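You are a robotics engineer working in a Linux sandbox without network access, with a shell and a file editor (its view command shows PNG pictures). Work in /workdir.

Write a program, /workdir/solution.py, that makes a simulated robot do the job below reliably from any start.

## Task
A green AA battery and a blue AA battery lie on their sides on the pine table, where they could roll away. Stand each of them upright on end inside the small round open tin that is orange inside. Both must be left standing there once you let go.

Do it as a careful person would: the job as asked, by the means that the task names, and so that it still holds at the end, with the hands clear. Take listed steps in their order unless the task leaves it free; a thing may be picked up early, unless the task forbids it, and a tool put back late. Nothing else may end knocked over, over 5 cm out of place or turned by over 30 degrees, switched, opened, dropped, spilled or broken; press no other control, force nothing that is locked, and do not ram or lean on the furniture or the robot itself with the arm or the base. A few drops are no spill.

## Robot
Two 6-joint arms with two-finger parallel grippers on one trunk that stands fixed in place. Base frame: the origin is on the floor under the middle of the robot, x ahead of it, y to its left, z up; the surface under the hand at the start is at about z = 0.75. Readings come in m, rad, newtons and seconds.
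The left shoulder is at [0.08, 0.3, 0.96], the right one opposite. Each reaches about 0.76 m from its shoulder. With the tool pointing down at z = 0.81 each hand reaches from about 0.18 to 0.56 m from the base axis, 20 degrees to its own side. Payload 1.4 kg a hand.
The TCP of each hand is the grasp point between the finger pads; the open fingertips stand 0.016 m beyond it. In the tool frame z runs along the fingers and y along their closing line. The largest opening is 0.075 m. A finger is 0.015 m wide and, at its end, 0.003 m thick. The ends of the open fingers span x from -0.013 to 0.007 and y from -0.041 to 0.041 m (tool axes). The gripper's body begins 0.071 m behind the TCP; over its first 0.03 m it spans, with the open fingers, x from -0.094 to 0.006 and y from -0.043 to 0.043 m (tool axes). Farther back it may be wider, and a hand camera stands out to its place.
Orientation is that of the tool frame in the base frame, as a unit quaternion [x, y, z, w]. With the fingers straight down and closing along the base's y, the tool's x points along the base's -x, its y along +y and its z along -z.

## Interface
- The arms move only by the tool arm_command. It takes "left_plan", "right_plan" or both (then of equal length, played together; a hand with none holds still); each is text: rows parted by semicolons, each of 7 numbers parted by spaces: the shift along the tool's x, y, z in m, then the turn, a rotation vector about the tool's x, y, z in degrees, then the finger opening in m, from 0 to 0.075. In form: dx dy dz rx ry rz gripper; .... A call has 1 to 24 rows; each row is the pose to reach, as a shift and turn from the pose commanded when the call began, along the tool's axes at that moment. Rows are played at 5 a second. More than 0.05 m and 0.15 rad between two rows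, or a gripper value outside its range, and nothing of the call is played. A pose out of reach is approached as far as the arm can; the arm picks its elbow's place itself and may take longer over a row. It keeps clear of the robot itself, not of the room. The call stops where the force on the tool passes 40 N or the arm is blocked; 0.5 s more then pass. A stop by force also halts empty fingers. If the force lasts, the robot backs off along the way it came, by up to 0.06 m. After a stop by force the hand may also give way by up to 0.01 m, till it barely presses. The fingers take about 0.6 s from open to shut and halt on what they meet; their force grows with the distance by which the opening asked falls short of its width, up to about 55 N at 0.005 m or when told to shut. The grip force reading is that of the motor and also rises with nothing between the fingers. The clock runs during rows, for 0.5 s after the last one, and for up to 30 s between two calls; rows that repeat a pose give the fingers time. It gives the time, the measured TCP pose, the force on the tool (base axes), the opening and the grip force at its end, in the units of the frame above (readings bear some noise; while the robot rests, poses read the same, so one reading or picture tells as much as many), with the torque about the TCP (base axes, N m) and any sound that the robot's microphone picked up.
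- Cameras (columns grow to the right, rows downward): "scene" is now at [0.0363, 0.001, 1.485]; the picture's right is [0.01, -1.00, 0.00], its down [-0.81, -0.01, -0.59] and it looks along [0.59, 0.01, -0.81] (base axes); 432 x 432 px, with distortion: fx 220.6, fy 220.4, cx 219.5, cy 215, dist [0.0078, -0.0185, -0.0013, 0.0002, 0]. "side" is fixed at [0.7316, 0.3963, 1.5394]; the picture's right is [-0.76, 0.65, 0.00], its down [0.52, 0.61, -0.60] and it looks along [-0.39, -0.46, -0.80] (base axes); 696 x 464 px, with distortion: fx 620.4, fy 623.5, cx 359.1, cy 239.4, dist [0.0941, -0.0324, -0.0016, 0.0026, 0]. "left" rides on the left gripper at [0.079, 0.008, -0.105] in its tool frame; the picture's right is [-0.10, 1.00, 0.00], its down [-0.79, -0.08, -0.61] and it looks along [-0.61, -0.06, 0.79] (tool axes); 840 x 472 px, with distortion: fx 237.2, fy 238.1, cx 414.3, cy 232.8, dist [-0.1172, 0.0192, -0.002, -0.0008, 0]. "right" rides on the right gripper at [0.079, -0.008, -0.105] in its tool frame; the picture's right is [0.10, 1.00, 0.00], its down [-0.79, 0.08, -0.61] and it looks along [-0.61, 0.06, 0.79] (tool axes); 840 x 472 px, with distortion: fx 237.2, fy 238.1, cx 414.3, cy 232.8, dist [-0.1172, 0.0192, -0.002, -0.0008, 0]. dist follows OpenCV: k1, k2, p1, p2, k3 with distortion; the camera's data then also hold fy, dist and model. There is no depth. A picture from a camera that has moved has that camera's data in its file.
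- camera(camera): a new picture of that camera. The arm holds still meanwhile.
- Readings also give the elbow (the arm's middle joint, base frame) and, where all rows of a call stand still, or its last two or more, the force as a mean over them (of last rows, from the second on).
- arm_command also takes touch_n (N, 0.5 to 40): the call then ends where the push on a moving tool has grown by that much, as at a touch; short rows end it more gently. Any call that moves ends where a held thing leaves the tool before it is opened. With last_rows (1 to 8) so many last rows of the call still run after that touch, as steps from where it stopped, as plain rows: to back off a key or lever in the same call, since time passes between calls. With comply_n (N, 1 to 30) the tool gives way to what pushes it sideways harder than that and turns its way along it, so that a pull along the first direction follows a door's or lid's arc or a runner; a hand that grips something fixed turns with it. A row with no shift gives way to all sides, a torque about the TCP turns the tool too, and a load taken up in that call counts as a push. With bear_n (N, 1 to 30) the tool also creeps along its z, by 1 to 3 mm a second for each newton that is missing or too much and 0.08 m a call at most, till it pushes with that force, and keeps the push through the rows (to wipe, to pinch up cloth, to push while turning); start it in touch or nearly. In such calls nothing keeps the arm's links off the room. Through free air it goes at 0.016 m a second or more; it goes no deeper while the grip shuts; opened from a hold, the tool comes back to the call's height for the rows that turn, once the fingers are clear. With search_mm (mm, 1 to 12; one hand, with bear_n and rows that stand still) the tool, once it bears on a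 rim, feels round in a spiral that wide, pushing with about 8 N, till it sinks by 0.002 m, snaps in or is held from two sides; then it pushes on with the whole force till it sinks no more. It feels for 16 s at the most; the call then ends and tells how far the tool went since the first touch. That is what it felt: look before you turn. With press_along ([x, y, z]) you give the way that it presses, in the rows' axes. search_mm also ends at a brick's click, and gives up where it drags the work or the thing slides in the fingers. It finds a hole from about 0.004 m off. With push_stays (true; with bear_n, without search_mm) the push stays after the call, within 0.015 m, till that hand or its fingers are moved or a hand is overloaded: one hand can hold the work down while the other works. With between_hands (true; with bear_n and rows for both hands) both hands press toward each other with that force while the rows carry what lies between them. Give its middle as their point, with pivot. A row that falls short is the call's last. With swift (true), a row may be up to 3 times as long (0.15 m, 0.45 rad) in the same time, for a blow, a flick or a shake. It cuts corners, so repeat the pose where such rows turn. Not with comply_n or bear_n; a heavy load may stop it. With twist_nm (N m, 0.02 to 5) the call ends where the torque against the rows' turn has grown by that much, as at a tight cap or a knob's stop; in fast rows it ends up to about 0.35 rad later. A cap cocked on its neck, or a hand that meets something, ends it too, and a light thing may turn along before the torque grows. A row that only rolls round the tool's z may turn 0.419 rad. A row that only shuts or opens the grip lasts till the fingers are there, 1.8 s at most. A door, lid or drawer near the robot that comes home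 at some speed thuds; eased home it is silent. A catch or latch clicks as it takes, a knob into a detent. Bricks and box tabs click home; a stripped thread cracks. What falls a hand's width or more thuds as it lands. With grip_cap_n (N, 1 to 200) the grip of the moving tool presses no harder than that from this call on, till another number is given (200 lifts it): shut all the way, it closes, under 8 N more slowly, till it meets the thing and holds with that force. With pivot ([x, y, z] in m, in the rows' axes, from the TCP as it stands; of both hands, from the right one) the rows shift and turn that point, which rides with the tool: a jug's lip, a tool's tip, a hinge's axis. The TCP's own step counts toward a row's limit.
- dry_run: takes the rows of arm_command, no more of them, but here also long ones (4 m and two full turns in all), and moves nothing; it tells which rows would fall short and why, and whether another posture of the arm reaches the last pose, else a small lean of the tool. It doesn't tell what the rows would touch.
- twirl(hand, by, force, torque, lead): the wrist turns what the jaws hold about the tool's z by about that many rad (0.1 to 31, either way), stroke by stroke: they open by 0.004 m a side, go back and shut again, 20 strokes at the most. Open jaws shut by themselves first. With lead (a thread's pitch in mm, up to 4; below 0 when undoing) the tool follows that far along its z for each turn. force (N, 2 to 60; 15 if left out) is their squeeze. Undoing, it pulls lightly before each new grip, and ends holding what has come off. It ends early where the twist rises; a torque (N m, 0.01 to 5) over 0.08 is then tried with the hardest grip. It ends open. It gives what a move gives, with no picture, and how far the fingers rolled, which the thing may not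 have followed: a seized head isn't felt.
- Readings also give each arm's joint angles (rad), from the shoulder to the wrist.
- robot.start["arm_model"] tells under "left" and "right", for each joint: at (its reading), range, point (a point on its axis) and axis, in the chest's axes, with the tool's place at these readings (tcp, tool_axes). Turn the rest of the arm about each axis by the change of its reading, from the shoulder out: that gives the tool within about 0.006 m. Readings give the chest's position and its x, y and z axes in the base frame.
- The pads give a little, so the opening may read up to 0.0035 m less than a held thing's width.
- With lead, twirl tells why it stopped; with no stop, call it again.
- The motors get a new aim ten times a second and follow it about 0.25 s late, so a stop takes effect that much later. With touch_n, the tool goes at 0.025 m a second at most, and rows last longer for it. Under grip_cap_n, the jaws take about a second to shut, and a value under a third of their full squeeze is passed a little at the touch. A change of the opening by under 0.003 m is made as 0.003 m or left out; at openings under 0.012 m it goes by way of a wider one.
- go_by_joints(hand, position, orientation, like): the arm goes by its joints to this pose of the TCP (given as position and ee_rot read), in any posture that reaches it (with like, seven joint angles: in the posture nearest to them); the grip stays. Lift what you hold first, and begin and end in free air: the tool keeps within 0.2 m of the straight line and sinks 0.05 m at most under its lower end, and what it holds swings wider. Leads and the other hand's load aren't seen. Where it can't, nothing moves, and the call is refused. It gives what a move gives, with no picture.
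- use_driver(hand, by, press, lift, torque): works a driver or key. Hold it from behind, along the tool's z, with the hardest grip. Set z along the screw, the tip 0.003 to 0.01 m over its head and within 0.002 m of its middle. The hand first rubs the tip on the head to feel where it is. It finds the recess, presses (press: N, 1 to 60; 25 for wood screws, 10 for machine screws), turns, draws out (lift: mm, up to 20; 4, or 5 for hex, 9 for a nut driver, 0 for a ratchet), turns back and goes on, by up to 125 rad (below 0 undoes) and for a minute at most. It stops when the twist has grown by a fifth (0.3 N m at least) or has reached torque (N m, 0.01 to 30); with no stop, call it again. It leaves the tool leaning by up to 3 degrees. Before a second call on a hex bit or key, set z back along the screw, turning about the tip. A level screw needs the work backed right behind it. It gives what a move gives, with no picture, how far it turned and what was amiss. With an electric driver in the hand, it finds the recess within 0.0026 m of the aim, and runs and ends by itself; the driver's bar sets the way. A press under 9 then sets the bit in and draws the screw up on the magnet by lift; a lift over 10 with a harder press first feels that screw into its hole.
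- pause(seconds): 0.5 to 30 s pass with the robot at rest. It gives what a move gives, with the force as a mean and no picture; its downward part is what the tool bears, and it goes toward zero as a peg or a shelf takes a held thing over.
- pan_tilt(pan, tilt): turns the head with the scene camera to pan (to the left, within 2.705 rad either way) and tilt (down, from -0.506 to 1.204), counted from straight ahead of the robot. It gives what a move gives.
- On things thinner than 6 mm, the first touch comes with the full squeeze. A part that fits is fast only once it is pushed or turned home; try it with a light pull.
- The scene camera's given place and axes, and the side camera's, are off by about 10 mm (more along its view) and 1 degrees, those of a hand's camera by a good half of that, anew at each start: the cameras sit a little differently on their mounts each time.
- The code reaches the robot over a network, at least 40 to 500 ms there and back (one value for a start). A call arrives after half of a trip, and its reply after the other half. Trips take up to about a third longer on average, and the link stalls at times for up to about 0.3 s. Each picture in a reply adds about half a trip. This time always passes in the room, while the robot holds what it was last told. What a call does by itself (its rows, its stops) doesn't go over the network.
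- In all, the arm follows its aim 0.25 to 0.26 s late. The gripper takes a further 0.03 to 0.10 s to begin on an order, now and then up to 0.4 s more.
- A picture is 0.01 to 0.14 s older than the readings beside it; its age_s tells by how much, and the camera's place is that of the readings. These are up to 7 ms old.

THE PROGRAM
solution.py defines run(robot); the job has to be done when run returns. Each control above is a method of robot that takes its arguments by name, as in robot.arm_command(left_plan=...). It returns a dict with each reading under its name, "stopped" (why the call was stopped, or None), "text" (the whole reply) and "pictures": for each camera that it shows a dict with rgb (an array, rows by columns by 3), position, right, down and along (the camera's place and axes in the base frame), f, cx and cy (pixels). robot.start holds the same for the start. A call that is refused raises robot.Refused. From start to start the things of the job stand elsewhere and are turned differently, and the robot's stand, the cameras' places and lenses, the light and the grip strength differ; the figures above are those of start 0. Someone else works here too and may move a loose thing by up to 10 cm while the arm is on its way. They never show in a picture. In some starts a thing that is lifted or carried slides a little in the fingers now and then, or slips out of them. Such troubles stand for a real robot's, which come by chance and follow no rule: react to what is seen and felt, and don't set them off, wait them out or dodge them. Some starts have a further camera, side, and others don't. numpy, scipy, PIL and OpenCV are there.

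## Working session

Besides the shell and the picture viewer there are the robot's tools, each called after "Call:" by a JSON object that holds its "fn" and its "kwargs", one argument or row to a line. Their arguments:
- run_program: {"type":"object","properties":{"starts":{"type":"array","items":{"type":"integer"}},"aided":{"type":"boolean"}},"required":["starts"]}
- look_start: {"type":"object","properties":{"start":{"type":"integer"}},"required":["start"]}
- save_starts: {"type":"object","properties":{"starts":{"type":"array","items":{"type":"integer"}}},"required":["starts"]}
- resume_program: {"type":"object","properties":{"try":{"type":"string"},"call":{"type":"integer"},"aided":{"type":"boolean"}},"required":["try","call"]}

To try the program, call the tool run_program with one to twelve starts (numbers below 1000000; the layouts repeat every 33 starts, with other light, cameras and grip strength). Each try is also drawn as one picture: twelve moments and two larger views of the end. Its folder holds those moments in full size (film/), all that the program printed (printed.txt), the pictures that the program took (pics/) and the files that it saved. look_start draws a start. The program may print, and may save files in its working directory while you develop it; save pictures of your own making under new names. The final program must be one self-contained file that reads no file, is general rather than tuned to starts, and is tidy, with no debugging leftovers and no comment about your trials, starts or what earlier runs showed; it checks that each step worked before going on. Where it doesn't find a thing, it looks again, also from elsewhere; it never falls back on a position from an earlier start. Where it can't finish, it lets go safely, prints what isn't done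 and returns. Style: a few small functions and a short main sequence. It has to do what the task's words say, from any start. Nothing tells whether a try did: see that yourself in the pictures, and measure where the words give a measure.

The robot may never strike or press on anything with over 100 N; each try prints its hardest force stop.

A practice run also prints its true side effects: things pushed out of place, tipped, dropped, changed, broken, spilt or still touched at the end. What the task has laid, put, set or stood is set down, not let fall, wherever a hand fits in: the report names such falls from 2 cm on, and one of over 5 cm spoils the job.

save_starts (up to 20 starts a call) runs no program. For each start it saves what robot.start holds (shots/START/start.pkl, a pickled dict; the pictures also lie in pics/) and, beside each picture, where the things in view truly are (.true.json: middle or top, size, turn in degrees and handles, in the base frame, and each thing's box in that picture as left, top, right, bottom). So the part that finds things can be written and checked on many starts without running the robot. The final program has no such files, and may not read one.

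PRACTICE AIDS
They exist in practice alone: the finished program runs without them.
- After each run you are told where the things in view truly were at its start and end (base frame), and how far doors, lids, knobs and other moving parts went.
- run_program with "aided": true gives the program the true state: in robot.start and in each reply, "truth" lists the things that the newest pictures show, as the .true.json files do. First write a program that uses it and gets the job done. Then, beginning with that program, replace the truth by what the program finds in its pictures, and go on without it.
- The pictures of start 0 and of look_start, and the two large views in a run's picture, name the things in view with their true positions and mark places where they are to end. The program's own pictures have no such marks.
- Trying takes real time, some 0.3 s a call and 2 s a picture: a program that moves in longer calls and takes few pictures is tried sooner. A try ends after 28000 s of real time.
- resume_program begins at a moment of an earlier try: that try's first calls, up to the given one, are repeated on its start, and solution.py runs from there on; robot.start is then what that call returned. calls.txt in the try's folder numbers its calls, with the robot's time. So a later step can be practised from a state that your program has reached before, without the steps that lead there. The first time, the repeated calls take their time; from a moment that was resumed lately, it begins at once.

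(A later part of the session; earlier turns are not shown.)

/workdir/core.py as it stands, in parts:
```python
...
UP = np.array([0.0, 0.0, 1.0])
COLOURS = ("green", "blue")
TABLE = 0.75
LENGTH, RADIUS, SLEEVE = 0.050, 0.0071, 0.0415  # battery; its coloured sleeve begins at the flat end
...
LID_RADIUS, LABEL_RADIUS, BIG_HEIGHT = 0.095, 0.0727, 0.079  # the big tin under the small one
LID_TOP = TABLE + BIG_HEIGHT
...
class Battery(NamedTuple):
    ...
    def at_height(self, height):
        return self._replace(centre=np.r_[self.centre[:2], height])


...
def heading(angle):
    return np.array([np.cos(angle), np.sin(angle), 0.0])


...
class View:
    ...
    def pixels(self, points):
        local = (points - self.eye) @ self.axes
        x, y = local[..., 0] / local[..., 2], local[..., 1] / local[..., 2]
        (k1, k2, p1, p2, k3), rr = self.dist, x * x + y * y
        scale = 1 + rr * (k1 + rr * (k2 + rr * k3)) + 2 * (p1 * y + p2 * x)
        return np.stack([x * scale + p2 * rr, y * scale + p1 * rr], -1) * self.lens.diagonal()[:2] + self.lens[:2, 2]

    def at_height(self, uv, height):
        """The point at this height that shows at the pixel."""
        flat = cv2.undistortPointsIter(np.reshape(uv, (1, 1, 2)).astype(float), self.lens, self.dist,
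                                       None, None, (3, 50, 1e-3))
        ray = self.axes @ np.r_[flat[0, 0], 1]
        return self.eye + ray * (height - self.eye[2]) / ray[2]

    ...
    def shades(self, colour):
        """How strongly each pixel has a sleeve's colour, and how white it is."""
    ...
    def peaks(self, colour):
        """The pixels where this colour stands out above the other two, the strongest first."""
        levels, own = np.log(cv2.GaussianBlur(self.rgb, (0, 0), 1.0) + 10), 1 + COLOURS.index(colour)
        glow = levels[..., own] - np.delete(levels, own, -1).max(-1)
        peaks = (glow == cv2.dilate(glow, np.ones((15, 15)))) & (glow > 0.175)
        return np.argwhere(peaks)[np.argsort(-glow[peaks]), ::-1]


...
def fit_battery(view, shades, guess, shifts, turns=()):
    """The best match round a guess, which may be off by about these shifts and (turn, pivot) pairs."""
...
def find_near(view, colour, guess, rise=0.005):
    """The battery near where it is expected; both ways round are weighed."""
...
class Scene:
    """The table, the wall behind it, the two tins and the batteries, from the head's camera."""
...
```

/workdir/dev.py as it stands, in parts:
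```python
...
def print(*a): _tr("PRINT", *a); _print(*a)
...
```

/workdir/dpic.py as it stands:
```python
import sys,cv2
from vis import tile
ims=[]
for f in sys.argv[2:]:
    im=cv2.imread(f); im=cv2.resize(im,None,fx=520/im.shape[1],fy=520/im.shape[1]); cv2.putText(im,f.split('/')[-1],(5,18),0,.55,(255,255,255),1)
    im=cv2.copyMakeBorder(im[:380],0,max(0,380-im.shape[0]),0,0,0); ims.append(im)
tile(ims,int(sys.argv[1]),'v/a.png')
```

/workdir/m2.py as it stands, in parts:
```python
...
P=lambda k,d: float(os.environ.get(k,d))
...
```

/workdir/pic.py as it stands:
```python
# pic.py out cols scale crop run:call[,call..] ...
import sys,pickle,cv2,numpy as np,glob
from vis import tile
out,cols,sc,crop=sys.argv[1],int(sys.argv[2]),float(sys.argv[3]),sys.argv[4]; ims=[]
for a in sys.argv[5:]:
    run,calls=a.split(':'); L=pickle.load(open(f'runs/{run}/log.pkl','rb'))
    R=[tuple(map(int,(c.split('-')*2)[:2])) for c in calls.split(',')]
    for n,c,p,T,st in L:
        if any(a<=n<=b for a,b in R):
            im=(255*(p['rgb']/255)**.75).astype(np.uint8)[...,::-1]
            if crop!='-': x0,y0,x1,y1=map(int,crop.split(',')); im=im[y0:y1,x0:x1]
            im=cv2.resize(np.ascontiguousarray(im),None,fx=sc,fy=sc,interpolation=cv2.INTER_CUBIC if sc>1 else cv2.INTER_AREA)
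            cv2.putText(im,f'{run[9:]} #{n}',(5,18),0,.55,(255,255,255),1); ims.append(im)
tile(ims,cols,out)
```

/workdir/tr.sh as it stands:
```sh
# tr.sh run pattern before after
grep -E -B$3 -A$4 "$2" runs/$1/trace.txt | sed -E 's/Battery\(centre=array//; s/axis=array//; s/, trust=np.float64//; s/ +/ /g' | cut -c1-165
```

```bash
cd /workdir && F='s/Battery\(centre=array//; s/axis=array//; s/np.float(32|64)//g; s/ +/ /g; s/, trust=0.0, score=0.0//; s/([0-9]\.[0-9]{3})[0-9]+/\1/g'; grep -E "^(battery|plan|seen|PRINT)|pic scene" runs/021_start118/trace.txt | sed -E "$F; s/\] \[\[0.371.*//" | sed -n 1,75p | cut -c1-130
```

```text
 #9 pic scene [[0.574, 0.369, 0.757] y35.0 t0
battery green ([0.594, 0.354, 0.757]), ([0.834, 0.550, 0. ]), trust=(0.257), score=(0.889))
plan left (-28, 0, 0, 0) ([0.51 , 0.45 , 0.757]), ([-0.232, 0.972, 0. ]))
seen ([0.567, 0.371, 0.749]), ([0.838, 0.544, 0. ]), trust=(0.914), score=(1.285)) -0.634
seen ([0.574, 0.371, 0.742]), ([0.854, 0.519, 0. ]), trust=(1.540), score=(1.068)) -0.761
seen ([0.576, 0.372, 0.741]), ([0.849, 0.527, 0. ]), trust=(2.050), score=(1.159)) -0.749
seen ([0.578, 0.368, 0.745]), ([0.855, 0.517, 0. ]), trust=(2.392), score=(0.596)) -0.864
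plan left (25, 0, 0, 0.008) None
seen ([0.514, 0.436, 0.764]), ([-0.235, 0.971, 0. ]), trust=(0.307), score=(1.570)) 0.022
seen ([0.516 , 0.437 , 0.766]), ([-0.231, 0.972, 0. ]), trust=(0.640), score=(1.627)) 0.008
seen ([0.516, 0.437, 0.765]), ([-0.233, 0.972, 0. ]), trust=(0.950), score=(1.587)) -0.015
seen ([0.518, 0.44 , 0.760]), ([-0.245, 0.969, 0. ]), trust=(1.177), score=(1.481)) -0.052
PRINT Setback: stopped in row 4 (left hand): the held thing left the tool; the commanded pose is now the measured one
 #73 pic scene [[0.506, 0.451, 0.757] y104.0 t32
battery green ([0.524, 0.437 , 0.757]), ([-0.263, 0.964, 0. ]), trust=(0.169), score=(1.001))
plan left (25, 0, 0, 0.008) None
seen ([0.508, 0.441, 0.764]), ([-0.196, 0.980, 0. ]), trust=(0.392), score=(1.548)) 0.012
seen ([0.508, 0.440, 0.767]), ([-0.204, 0.978, 0. ]), trust=(0.689), score=(1.638)) 0.002
seen ([0.508, 0.440, 0.766]), ([-0.202, 0.979, 0. ]), trust=(0.994), score=(1.648)) -0.003
seen ([0.511, 0.442, 0.762]), ([-0.204, 0.978, 0. ]), trust=(1.385), score=(1.591)) -0.051
PRINT Setback: stopped (left hand): the held thing left the tool; the commanded pose is now the measured one
 #104 pic scene [[0.54, 0.356, 0.775] y-75.0 t90
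battery green ([0.609, 0.500, 0.757]), ([-0.231, -0.972, 0. ]), trust=(0.083), score=(1.007))
plan left (-38, -10, 180, 0) ([0.54 , 0.51 , 0.757]), ([ 0.150, -0.988, 0. ]))
seen ([0.609, 0.489, 0.757 ]), ([-0.197, -0.980, 0. ]), trust=(0.036), score=(0.227)) 0.727
PRINT Setback: the green battery is not where it was
 #142 pic scene [[0.54, 0.356, 0.775] y-75.0 t90
battery green ([0.609, 0.5 , 0.757]), ([-0.239, -0.970, 0. ]), trust=(0.001), score=(0.933))
plan left (-38, -10, 180, 0) ([0.54 , 0.51 , 0.757]), ([ 0.150, -0.988, 0. ]))
seen ([0.623, 0.509, 0.756]), ([0.35 , 0.936, 0. ]), trust=(0.029), score=(0.302)) 0.726
PRINT Setback: the green battery is not where it was
 #180 pic scene [[0.54, 0.356, 0.775] y-75.0 t90
battery green ([0.662, 0.370, 0.757]), ([0.962, 0.272, 0. ]), trust=(0.179), score=(0.520))
plan left (-38, -10, 0, 0) ([0.51 , 0.48 , 0.757]), ([ 0.451, -0.892, 0. ]))
seen ([0.630, 0.392, 0.753]), ([0.999, 0.039, 0. ]), trust=(0.503), score=(0.808)) -0.720
seen ([0.636, 0.399, 0.746]), ([ 0.998, -0.050, 0. ]), trust=(0.670), score=(0.730)) -0.849
seen ([0.634, 0.400, 0.746]), ([ 0.996, -0.087, 0. ]), trust=(0.756), score=(0.699)) -0.838
seen ([0.631, 0.401, 0.746]), ([ 0.99 , -0.141, 0. ]), trust=(0.817), score=(0.493)) -0.935
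seen ([0.619, 0.399, 0.748]), ([ 0.991, -0.130, 0. ]), trust=(0.839), score=(0.552)) -0.930
PRINT Setback: the fingers missed the green battery
 #216 pic scene [[0.54, 0.356, 0.775] y-75.0 t90
battery green ([0.611 , 0.5 , 0.757]), ([0.311, 0.950, 0. ]), trust=(0.003), score=(0.917))
plan left (-38, -10, 0, 0) ([0.51 , 0.48 , 0.757]), ([-0.289, 0.957, 0. ]))
seen ([0.614, 0.503 , 0.759 ]), ([0.536, 0.844, 0. ]), trust=(0.026), score=(0.294)) -0.721
PRINT Setback: the green battery is not where it was
 #255 pic scene [[0.54, 0.356, 0.775] y-75.0 t90
battery green ([0.611, 0.501, 0.757]), ([-0.246, -0.969, 0. ]), trust=(0.039), score=(0.992))
plan left (-28, -10, 180, -0.013) ([0.54 , 0.51 , 0.757]), ([ 0.150, -0.988, 0. ]))
seen ([0.611, 0.517, 0.758]), ([-0.453, -0.891, 0. ]), trust=(0.076), score=(0.249)) 0.622
PRINT Setback: the green battery is not where it was
 #294 pic scene [[0.54, 0.356, 0.775] y-75.0 t90
battery green ([0.608, 0.500, 0.757]), ([-0.246, -0.969, 0. ]), trust=(0.047), score=(0.993))
plan left (-28, -10, 180, -0.013) ([0.54 , 0.51 , 0.757]), ([ 0.150, -0.988, 0. ]))
seen ([0.607, 0.516, 0.759]), ([-0.365, -0.930, 0. ]), trust=(0.082), score=(0.231)) 0.622
PRINT Setback: the green battery is not where it was
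 #332 pic scene [[0.54, 0.356, 0.775] y-75.0 t90
battery blue ([0.390, 0.039, 0.757]), ([ 0.558, -0.829, 0. ]), trust=(0.053), score=(0.975))
plan right (25, 0, 0, 0.008) None
seen ([0.372, 0.069, 0.766]), ([ 0.574, -0.818, 0. ]), trust=(0.374), score=(1.518)) -0.066
seen ([0.369, 0.071, 0.766]), ([ 0.585, -0.810, 0. ]), trust=(0.591), score=(1.472)) -0.053
seen ([0.368, 0.071, 0.766]), ([ 0.583, -0.812 , 0. ]), trust=(0.807), score=(1.408)) -0.075
seen ([0.368, 0.070, 0.762]), ([ 0.611, -0.791 , 0. ]), trust=(1.222), score=(1.167)) -0.092
PRINT Setback: stopped in row 4 (right hand): the held thing left the tool; the commanded pose is now the measured one
 #362 pic scene [[0.54, 0.356, 0.775] y-75.0 t90] [[0.508, 0.062, 0.757] y-84.0 t109]
battery blue ([0.532, 0.040, 0.757]), ([ 0.099, -0.995 , 0. ]), trust=(0.125), score=(1.068))
plan right (25, 8, 0, 0.008) None
seen ([0.510, 0.069, 0.766]), ([ 0.126, -0.992 , 0. ]), trust=(0.300), score=(1.209)) 0.001
seen ([0.507, 0.070, 0.770]), ([ 0.091, -0.995, 0. ]), trust=(0.582), score=(1.281)) -0.013
seen ([0.506, 0.069, 0.770]), ([ 0.104, -0.994, 0. ]), trust=(0.877), score=(1.267)) -0.050
seen ([0.505, 0.068, 0.766]), ([ 0.094, -0.995, 0. ]), trust=(1.206), score=(1.246)) -0.098
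PRINT Setback: stopped in row 3 (right hand): the held thing left the tool; the commanded pose is now the measured one
 #394 pic scene [[0.54, 0.356, 0.775] y-75.0 t90] [[0.509, 0.053, 0.757] y-83.0 t103]
battery blue ([0.538, 0.033 , 0.757]), ([ 0.132, -0.991, 0. ]), trust=(0.075), score=(1.043))
plan right (15, 10, 0, 0) ([ 0.48 , -0.03 , 0.757]), ([ 0.304, -0.952, 0. ]))
seen ([0.513 , 0.060, 0.764]), ([ 0.147 , -0.989, 0. ]), trust=(0.261), score=(1.282)) -0.159
```

```bash
cd /workdir && cat > lu.sh <<'EOF'
F='s/Battery\(centre=array//; s/axis=array//; s/np.float(32|64)//g; s/ +/ /g; s/, trust=0.0, score=0.0//; s/([0-9]\.[0-9]{3})[0-9]+/\1/g'
grep -E "^(plan|PRINT Set|swing|over|tin |set|upright)|pic " runs/$1/trace.txt | sed -E "$F" | awk '/pic (left|right)/{n=$1;next} /^swing/{sw=$2;next} /^tin/{printf "%s sw %s tin %s/%s\n",n,sw,$(NF-1),$NF;next} {print}' | sed -E ':a;N;$!ba;s/\n(over|upright)/ \1/g' | cut -c1-150
EOF
sh lu.sh 021_start120 | head -24
```

```text
 #10 pic scene [[0.47, 0.262, 0.757] y156.0 t0] [[0.495, -0.237, 0.757] y-44.0 t0]
plan left (0, 0, 180, 0) ([0.51 , 0.36 , 0.757]), ([-0.384 , 0.923, 0. ]))
plan left (25, 0, 0, 0.008) None
#76 sw -9.971 tin 0.660/0.76 over [ 1.523 4.546 -0.087] 0.059 [ 0.049 -0.039 0.002] 0.935 [ 0.031 -0.001 0.035]
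#79 sw -11.745 tin 0.428/0.75
#82 sw -9.824 tin 0.678/0.74 over [-1.057 -0.827 -0.006] 0.033 [ 0.021 -0.015 0.001 ] 0.931 [ 0.031 -0.001 0.035]
#85 sw -8.961 tin 0.375/0.6
#88 sw -10.595 tin 0.5/0.76 over [ 0.154 0.399 -0.008] 0.044 [ 0.018 -0.005 0.000] 0.894 [ 0.031 -0.001 0.035]
#91 sw -9.53 tin 0.392/0.57
#94 sw -10.521 tin 0.446/0.76
#97 sw -8.641 tin 0.446/0.8
#100 sw -9.995 tin 0.339/0.82
PRINT Setback: the green battery could not be lined up with the tin
 #120 pic scene [[0.513, 0.354, 0.757] y112.0 t92] [[0.495, -0.237, 0.757] y-44.0 t0]
plan left (25, 0, 0, 0.008) None
#151 sw 0.684 tin 0.714/0.76 over [-1.231 -2.275 0.031] 0.061 [ 0.047 -0.040 0.002] 0.894 [ 0.033 -0.001 0.029]
#154 sw 2.784 tin 0.678/0.73 over [-0.883 -1.775 0.034] 0.037 [ 0.013 -0.013 0.000] 0.863 [ 0.033 -0.001 0.029]
#157 sw 0.781 tin 0.678/0.73 over [ 0.172 0.568 -0.014] 0.031 [ 0.005 -0.001 0.000] 0.847 [ 0.033 -0.001 0.030]
#160 sw 1.484 tin 0.625/0.62 over [ 0.224 1.000 -0.029] 0.036 [-0.001 0.001 -0.000] 0.882 [ 0.032 -0.001 0.030]
set [-0.000 0.000 -0.001]
#173 sw 1.484 tin 0.678/0.78 upright green 0.705 0.7 [0.011 0.003 0.001] upright blue 0.264 -0.397 [ 0.021 -0.006 0.003]
 #179 pic scene [[0.655, 0.08, 0.858] y32.0 t90] [[0.495, -0.237, 0.757] y-44.0 t0]
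plan right (15, 0, 180, 0) ([ 0.51 , -0.12 , 0.757]), ([ 0.450, -0.892, 0. ]))
plan right (0, 0, 0, 0) ([ 0.51 , -0.3 , 0.757]), ([ 0.086, -0.996, 0. ]))
```

```bash
cd /workdir && python3 dpic.py 3 runs/021_start120/d0{76,79,85,91,94}_tin.png runs/021_start120/d100_tin.png; cp v/a.png v/b.png; python3 pic.py v/a.png 2 3.2 20,110,260,290 021_start118:104,180; python3 - <<'EOF'
import cv2,numpy as np
a=cv2.imread('/workdir/v/a.png');b=cv2.imread('/workdir/v/b.png'); b=cv2.resize(b,(a.shape[1],b.shape[0]*a.shape[1]//b.shape[1])); cv2.imwrite('/workdir/v/a.png',np.vstack([a,b]))
EOF
sed -n '/#73 pic scene/,/#104 pic/p' runs/021_start118/trace.txt | tail -16 | cut -c1-120
```

```text
  #91 l t80.3 [0.5051 0.4558 0.7701] lag [-0.2  0.6 11. ] [-0.1 -0.2  0. ] F[-4.8, -1.8, 2.2] w0.038 
  #92 l t81.1 [0.5049 0.4563 0.7699] lag [-0.4  1.1 14.8] [-0.  -0.4  0.1] F[-8.3, -5.0, 5.3] w0.038 
  #93 l t81.9 [0.5052 0.4561 0.7699] lag [-0.1  0.9 18.8] [-0.1 -0.3  0. ] F[-7.7, -4.0, 5.7] w0.038 
  #94 l t82.9 [0.5052 0.4561 0.77  ] lag [-0.1  0.9 18.9] [-0.2 -0.3  0.2] F[-6.9, -3.9, 6.7] w0.038 
  #95 pic left [[0.506, 0.451, 0.757] y104.0 t32] [[0.371, 0.061, 0.757] y-54.0 t0]
seen Battery(centre=array([0.5117, 0.4424, 0.7621]), axis=array([-0.2048,  0.9788,  0.    ]), trust=np.float32(1.3857858
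  #96 l t84.1 [0.5022 0.4553 0.7695] lag [-3.1  0.1 18.4] [-1.1  0.4  0.3] F[-6.6, -3.3, 5.6] w0.0132 
  #97 l t85.5 [0.4999 0.4538 0.8068] lag [-2.3 -1.5 -7.7] [-1.   0.8  0.3] F[1.7, 1.5, -2.0] w0.0132 
travel left 0.05
  #98 l t86.3 [0.4987 0.4533 0.8203] lag [-1.  -0.6 -6.2] [-0.3  0.6 -0. ] F[6.3, 4.8, -2.5] w0.0132 
  #99 l t87.9 [0.5323 0.3591 0.8225] lag [0. 0. 0.] [0. 0. 0.] F[-2.9, -1.2, 0.4] w0.0 stopped (left hand): the held thi
PRINT Setback: stopped (left hand): the held thing left the tool; the commanded pose is now the measured one
  #100 l t89.5 [0.5306 0.3588 0.8686] lag [-1.7 -0.3 -8.9] [-0.1  1.1 -0. ] F[-1.1, -1.2, -2.4] w0.0 
  #101 l t90.5 [0.5318 0.3587 0.9707] lag [  1.6   0.6 -18. ] [-0.4  2.1 -0. ] F[7.3, 2.0, -0.3] w0.0 
  #102 l t92.0 [0.1367 0.509  0.9888] lag [ 1.5  2.5 -1.2] [ 0.9 -0.5  0.5] F[1.9, 1.8, 1.8] w0.0 
  #104 pic scene [[0.54, 0.356, 0.775] y-75.0 t90] [[0.371, 0.061, 0.757] y-54.0 t0]
```

View /workdir/v/a.png

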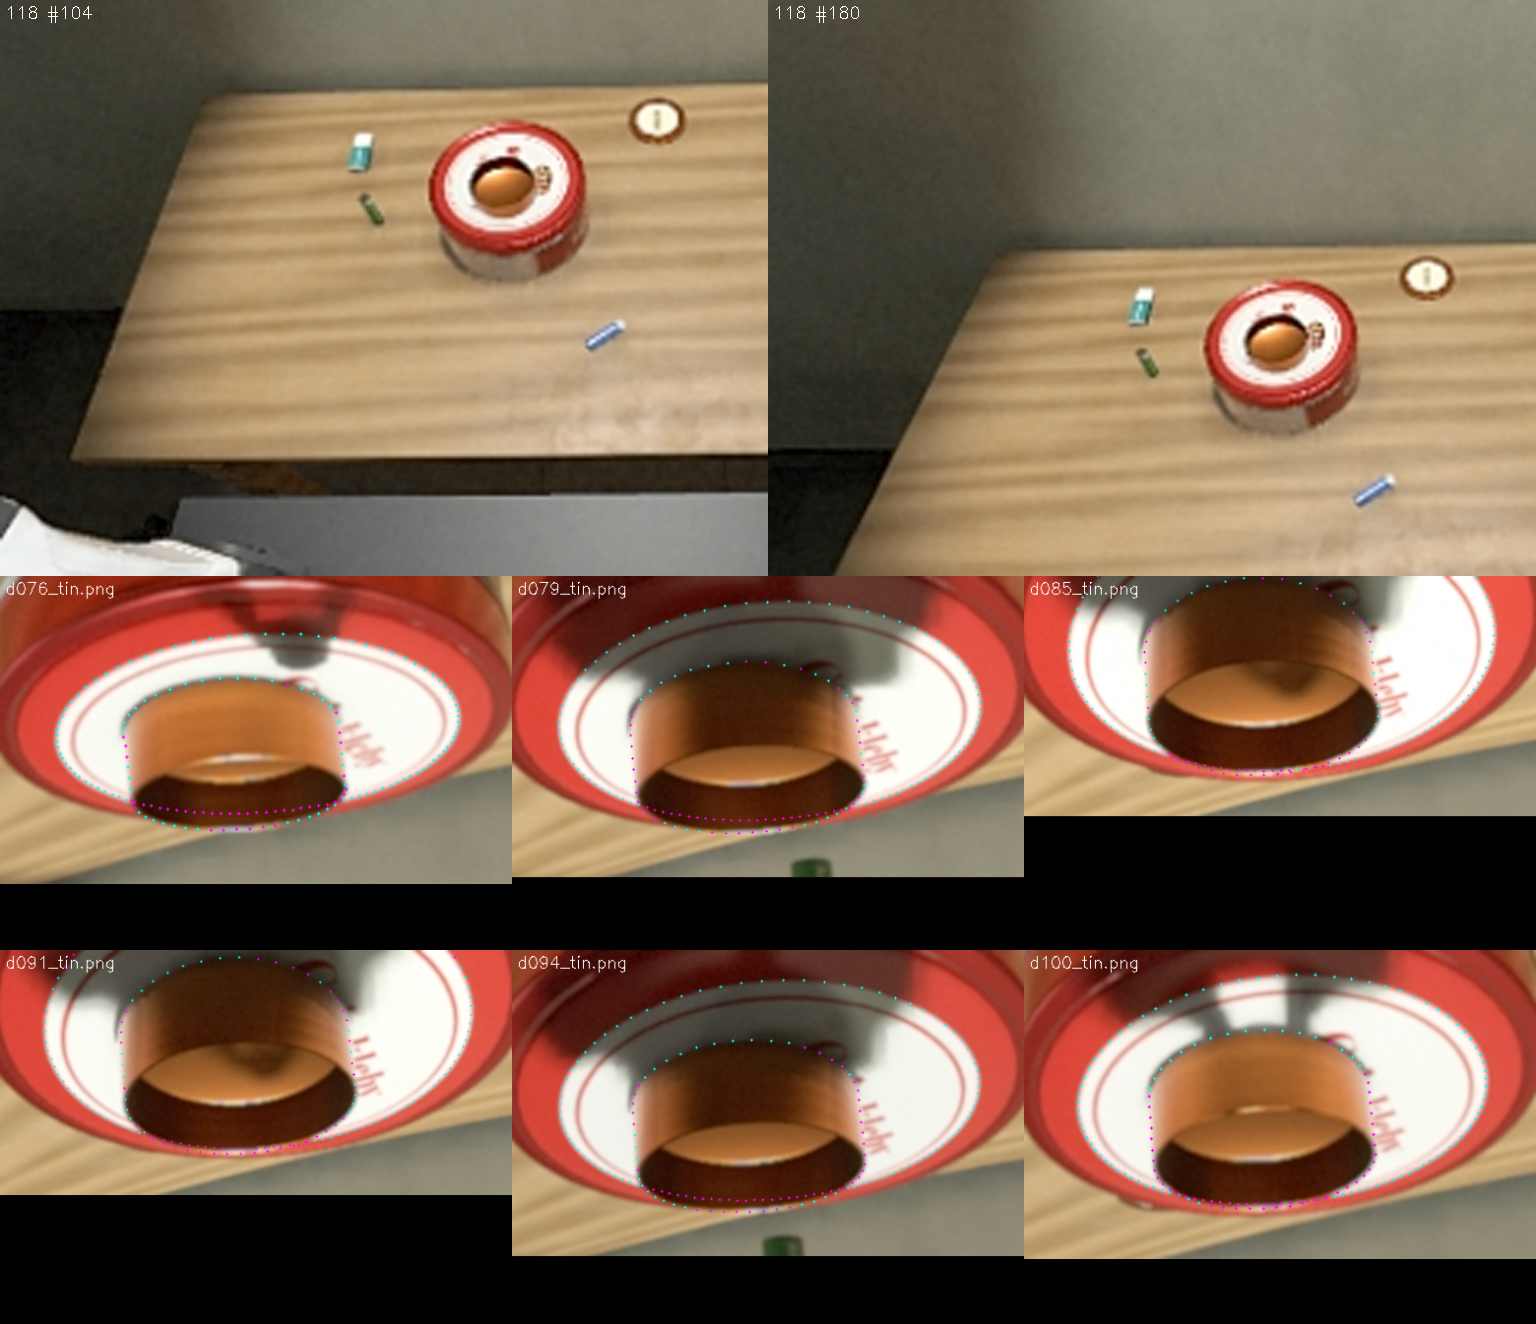

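```bash
cd /workdir && cat > t_118.py <<'EOF'
import pickle
exec(open('core.py').read())
np.set_printoptions(precision=3,suppress=True)
def log(t,*a,**k):
    if t=='battery': print('  ',*a)
class Fake:
    def __init__(s,p): s.p=p
    def camera(s,camera): return {'pictures':{camera:s.p}}
    def pan_tilt(s,**k): pass
for n,c,p,T,st in pickle.load(open('runs/021_start118/log.pkl','rb')):
    if c=='scene' and 100<n<200:
        sc=Scene(Fake(p),1); v=sc.view; print(n,'peaks',v.peaks('green').tolist()[:8],'batt px',v.pixels(np.array([.56,.34,.775])),'false',v.pixels(np.array([.609,.5,.757])))
        for uv in v.peaks('green')[:3]: print('   ',uv,v.rgb[uv[1],uv[0]],v.at_height(uv,.757))
    if c=='left' and 106<n<142: print(n,st[c][0])
EOF
python3 t_118.py; sed -n '/#104 pic scene/,/#142 pic/p' runs/021_start118/trace.txt | grep -vE " l t| r t" | cut -c1-140
```

```text
104 peaks [] batt px [137.054 176.029] false [103.425 169.406]
110 [0.48  0.181 0.943]
115 [0.355 0.259 0.95 ]
137 [0.609 0.503 0.842]
142 peaks [] batt px [138.358 199.98 ] false [105.572 193.44 ]
180 peaks [[139, 206]] batt px [138.738 223.009] false [106.429 216.414]
    [139 206] [35.988 52.828 34.675] [0.67  0.37  0.757]
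  #104 pic scene [[0.54, 0.356, 0.775] y-75.0 t90] [[0.371, 0.061, 0.757] y-54.0 t0]
scene [0.565 0.16  0.829] [0.5475 0.1625 0.829 ] [0.9999 0.0113 0.    ] 0.8246 411
travel left 0.028
  #110 pic left [[0.54, 0.356, 0.775] y-75.0 t90] [[0.371, 0.061, 0.757] y-54.0 t0]
tin [-0.0237  0.0228 -0.0237  0.0445  0.0501  0.0003  0.0025] 0.5714 0.69
upright green 0.4122073 -0.4 [-0.0167  0.0074  0.0006]
upright blue 0.35535476 -0.38184664 [-0.0014 -0.0038 -0.0005]
travel left 0.05
  #115 pic left [[0.54, 0.356, 0.775] y-75.0 t90] [[0.371, 0.061, 0.757] y-54.0 t0]
travel right 0.028
  #125 pic right [[0.54, 0.356, 0.775] y-75.0 t90] [[0.371, 0.061, 0.757] y-54.0 t0]
tin [-0.0264  0.0273  0.0179  0.0526 -0.0391  0.0012  0.0006] 0.6786 0.77
upright green 0.5704149 -0.33649203 [-0.0157 -0.0286 -0.0026]
upright blue 0.48288295 -0.4 [-0.0164 -0.0207 -0.0031]
travel right 0.028
  #129 pic right [[0.54, 0.356, 0.775] y-75.0 t90] [[0.371, 0.061, 0.757] y-54.0 t0]
battery green Battery(centre=array([0.6092, 0.5003, 0.7571]), axis=array([-0.2317, -0.9728,  0.    ]), trust=np.float32(0.08398759), score=n
plan left (-38, -10, 180, 0) Battery(centre=array([0.54  , 0.51  , 0.7571]), axis=array([ 0.1504, -0.9886,  0.    ]), trust=0.0, score=0.0)
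travel left 0.028
  #137 pic left [[0.54, 0.356, 0.775] y-75.0 t90] [[0.371, 0.061, 0.757] y-54.0 t0]
seen Battery(centre=array([0.6099, 0.4892, 0.757 ]), axis=array([-0.1979, -0.9802,  0.    ]), trust=np.float32(0.036666095), score=np.float3
PRINT Setback: the green battery is not where it was
  #142 pic scene [[0.54, 0.356, 0.775] y-75.0 t90] [[0.371, 0.061, 0.757] y-54.0 t0]
```

```bash
cd /workdir && cat > mk_heads.py <<'EOF'
import pickle,glob,numpy as np
out=[];seen=set()
for d in sorted(glob.glob('runs/01[2-9]_*')+glob.glob('runs/02*')):
    try: L=pickle.load(open(d+'/log.pkl','rb'))
    except Exception: continue
    s=d.split('start')[1]
    for n,c,p,T,st in L:
        B=[t for t in T if 'batt' in t['name']]
        if c!='scene' or len(B)<2: continue
        k=(s,tuple(np.round(np.array([b['centre'] for b in B]).ravel()*20)),round(p['along'][2],1))
        if k in seen: continue
        seen.add(k); out.append((d[5:],n,p,T))
pickle.dump(out,open('heads.pkl','wb')); print(len(out)); print(out[0][3][0])
EOF
python3 mk_heads.py; cat > t_heads.py <<'EOF'
import pickle,sys
exec(open('core.py').read())
from multiprocessing import Pool
def log(*a,**k): pass
class Fake:
    def __init__(s,p): s.p=p
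    def camera(s,camera): return {'pictures':{camera:s.p}}
    def pan_tilt(s,**k): pass
D=pickle.load(open('heads.pkl','rb'))
def one(i):
    name,n,p,T=D[i]; sc=Scene(Fake(p),1); v=sc.view; B=[t for t in T if 'batt' in t['name']]
    tin=[t for t in T if t['name']=='round pick tin'][0]; bias=(sc.tin-tin['centre'])*[1,1,0]; out=[]
    for colour,t in zip(COLOURS,B):
        sh=v.shades(colour); g=cv2.GaussianBlur(sh[0],(0,0),1.0); g=g-cv2.medianBlur(((g+.4)*200).astype(np.uint8),15)/200+.4
        pk=(g==cv2.dilate(g,np.ones((15,15))))&(g>.15); k=0
        for uv in np.argwhere(pk)[np.argsort(-g[pk]),::-1]:
            high=v.at_height(uv,LID_TOP+RADIUS); floor=LID_TOP if np.linalg.norm(high-sc.lid)<LID_RADIUS else TABLE
            spot=v.at_height(uv,floor+RADIUS)
            if cv2.pointPolygonTest(sc.top,tuple(spot[:2]),False)<0: continue
            rough=fit_battery(v,sh,Battery(spot,heading(0)),0.008*np.eye(3)[:2],[(2*UP,spot)])
            a=find_near(v,colour,rough,0); b=find_near(v,colour,Battery(v.at_height(uv,floor+LENGTH/2),UP),0)
            px=v.pixels(np.array(t['centre'])+bias); true=np.linalg.norm(px-uv)<11
            what=min(T,key=lambda q:np.linalg.norm(v.pixels(np.array(q['centre'])+bias)-uv))['name']
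            out.append((name,n,colour,t['centre'][2],true,what,g[uv[1],uv[0]],a.score,b.score,floor,np.linalg.norm((a.centre-sc.tin)[:2]),cv2.pointPolygonTest(sc.top,tuple(spot[:2]),True),k)); k+=1
            if k>4: break
        out.append((name,n,colour,t['centre'][2],None,'',0,0,0,0,0,0,0))
    return out
cv2.setNumThreads(1)
with Pool() as P: R=sum(P.map(one,range(len(D)),4),[])
pickle.dump(R,open('heads_r.pkl','wb'))
EOF
export OMP_NUM_THREADS=1; time python3 t_heads.py
```

```text
179
{'name': 'rechargeable aa battery', 'centre': [0.513, 0.299, 0.757], 'size': [0.05, 0.014, 0.014], 'yaw': 175.0, 'tilt': 0, 'foot_top_z': [0.75, 0.764]}
real	4m25.554s
user	7m59.197s
sys	0m40.726s
```

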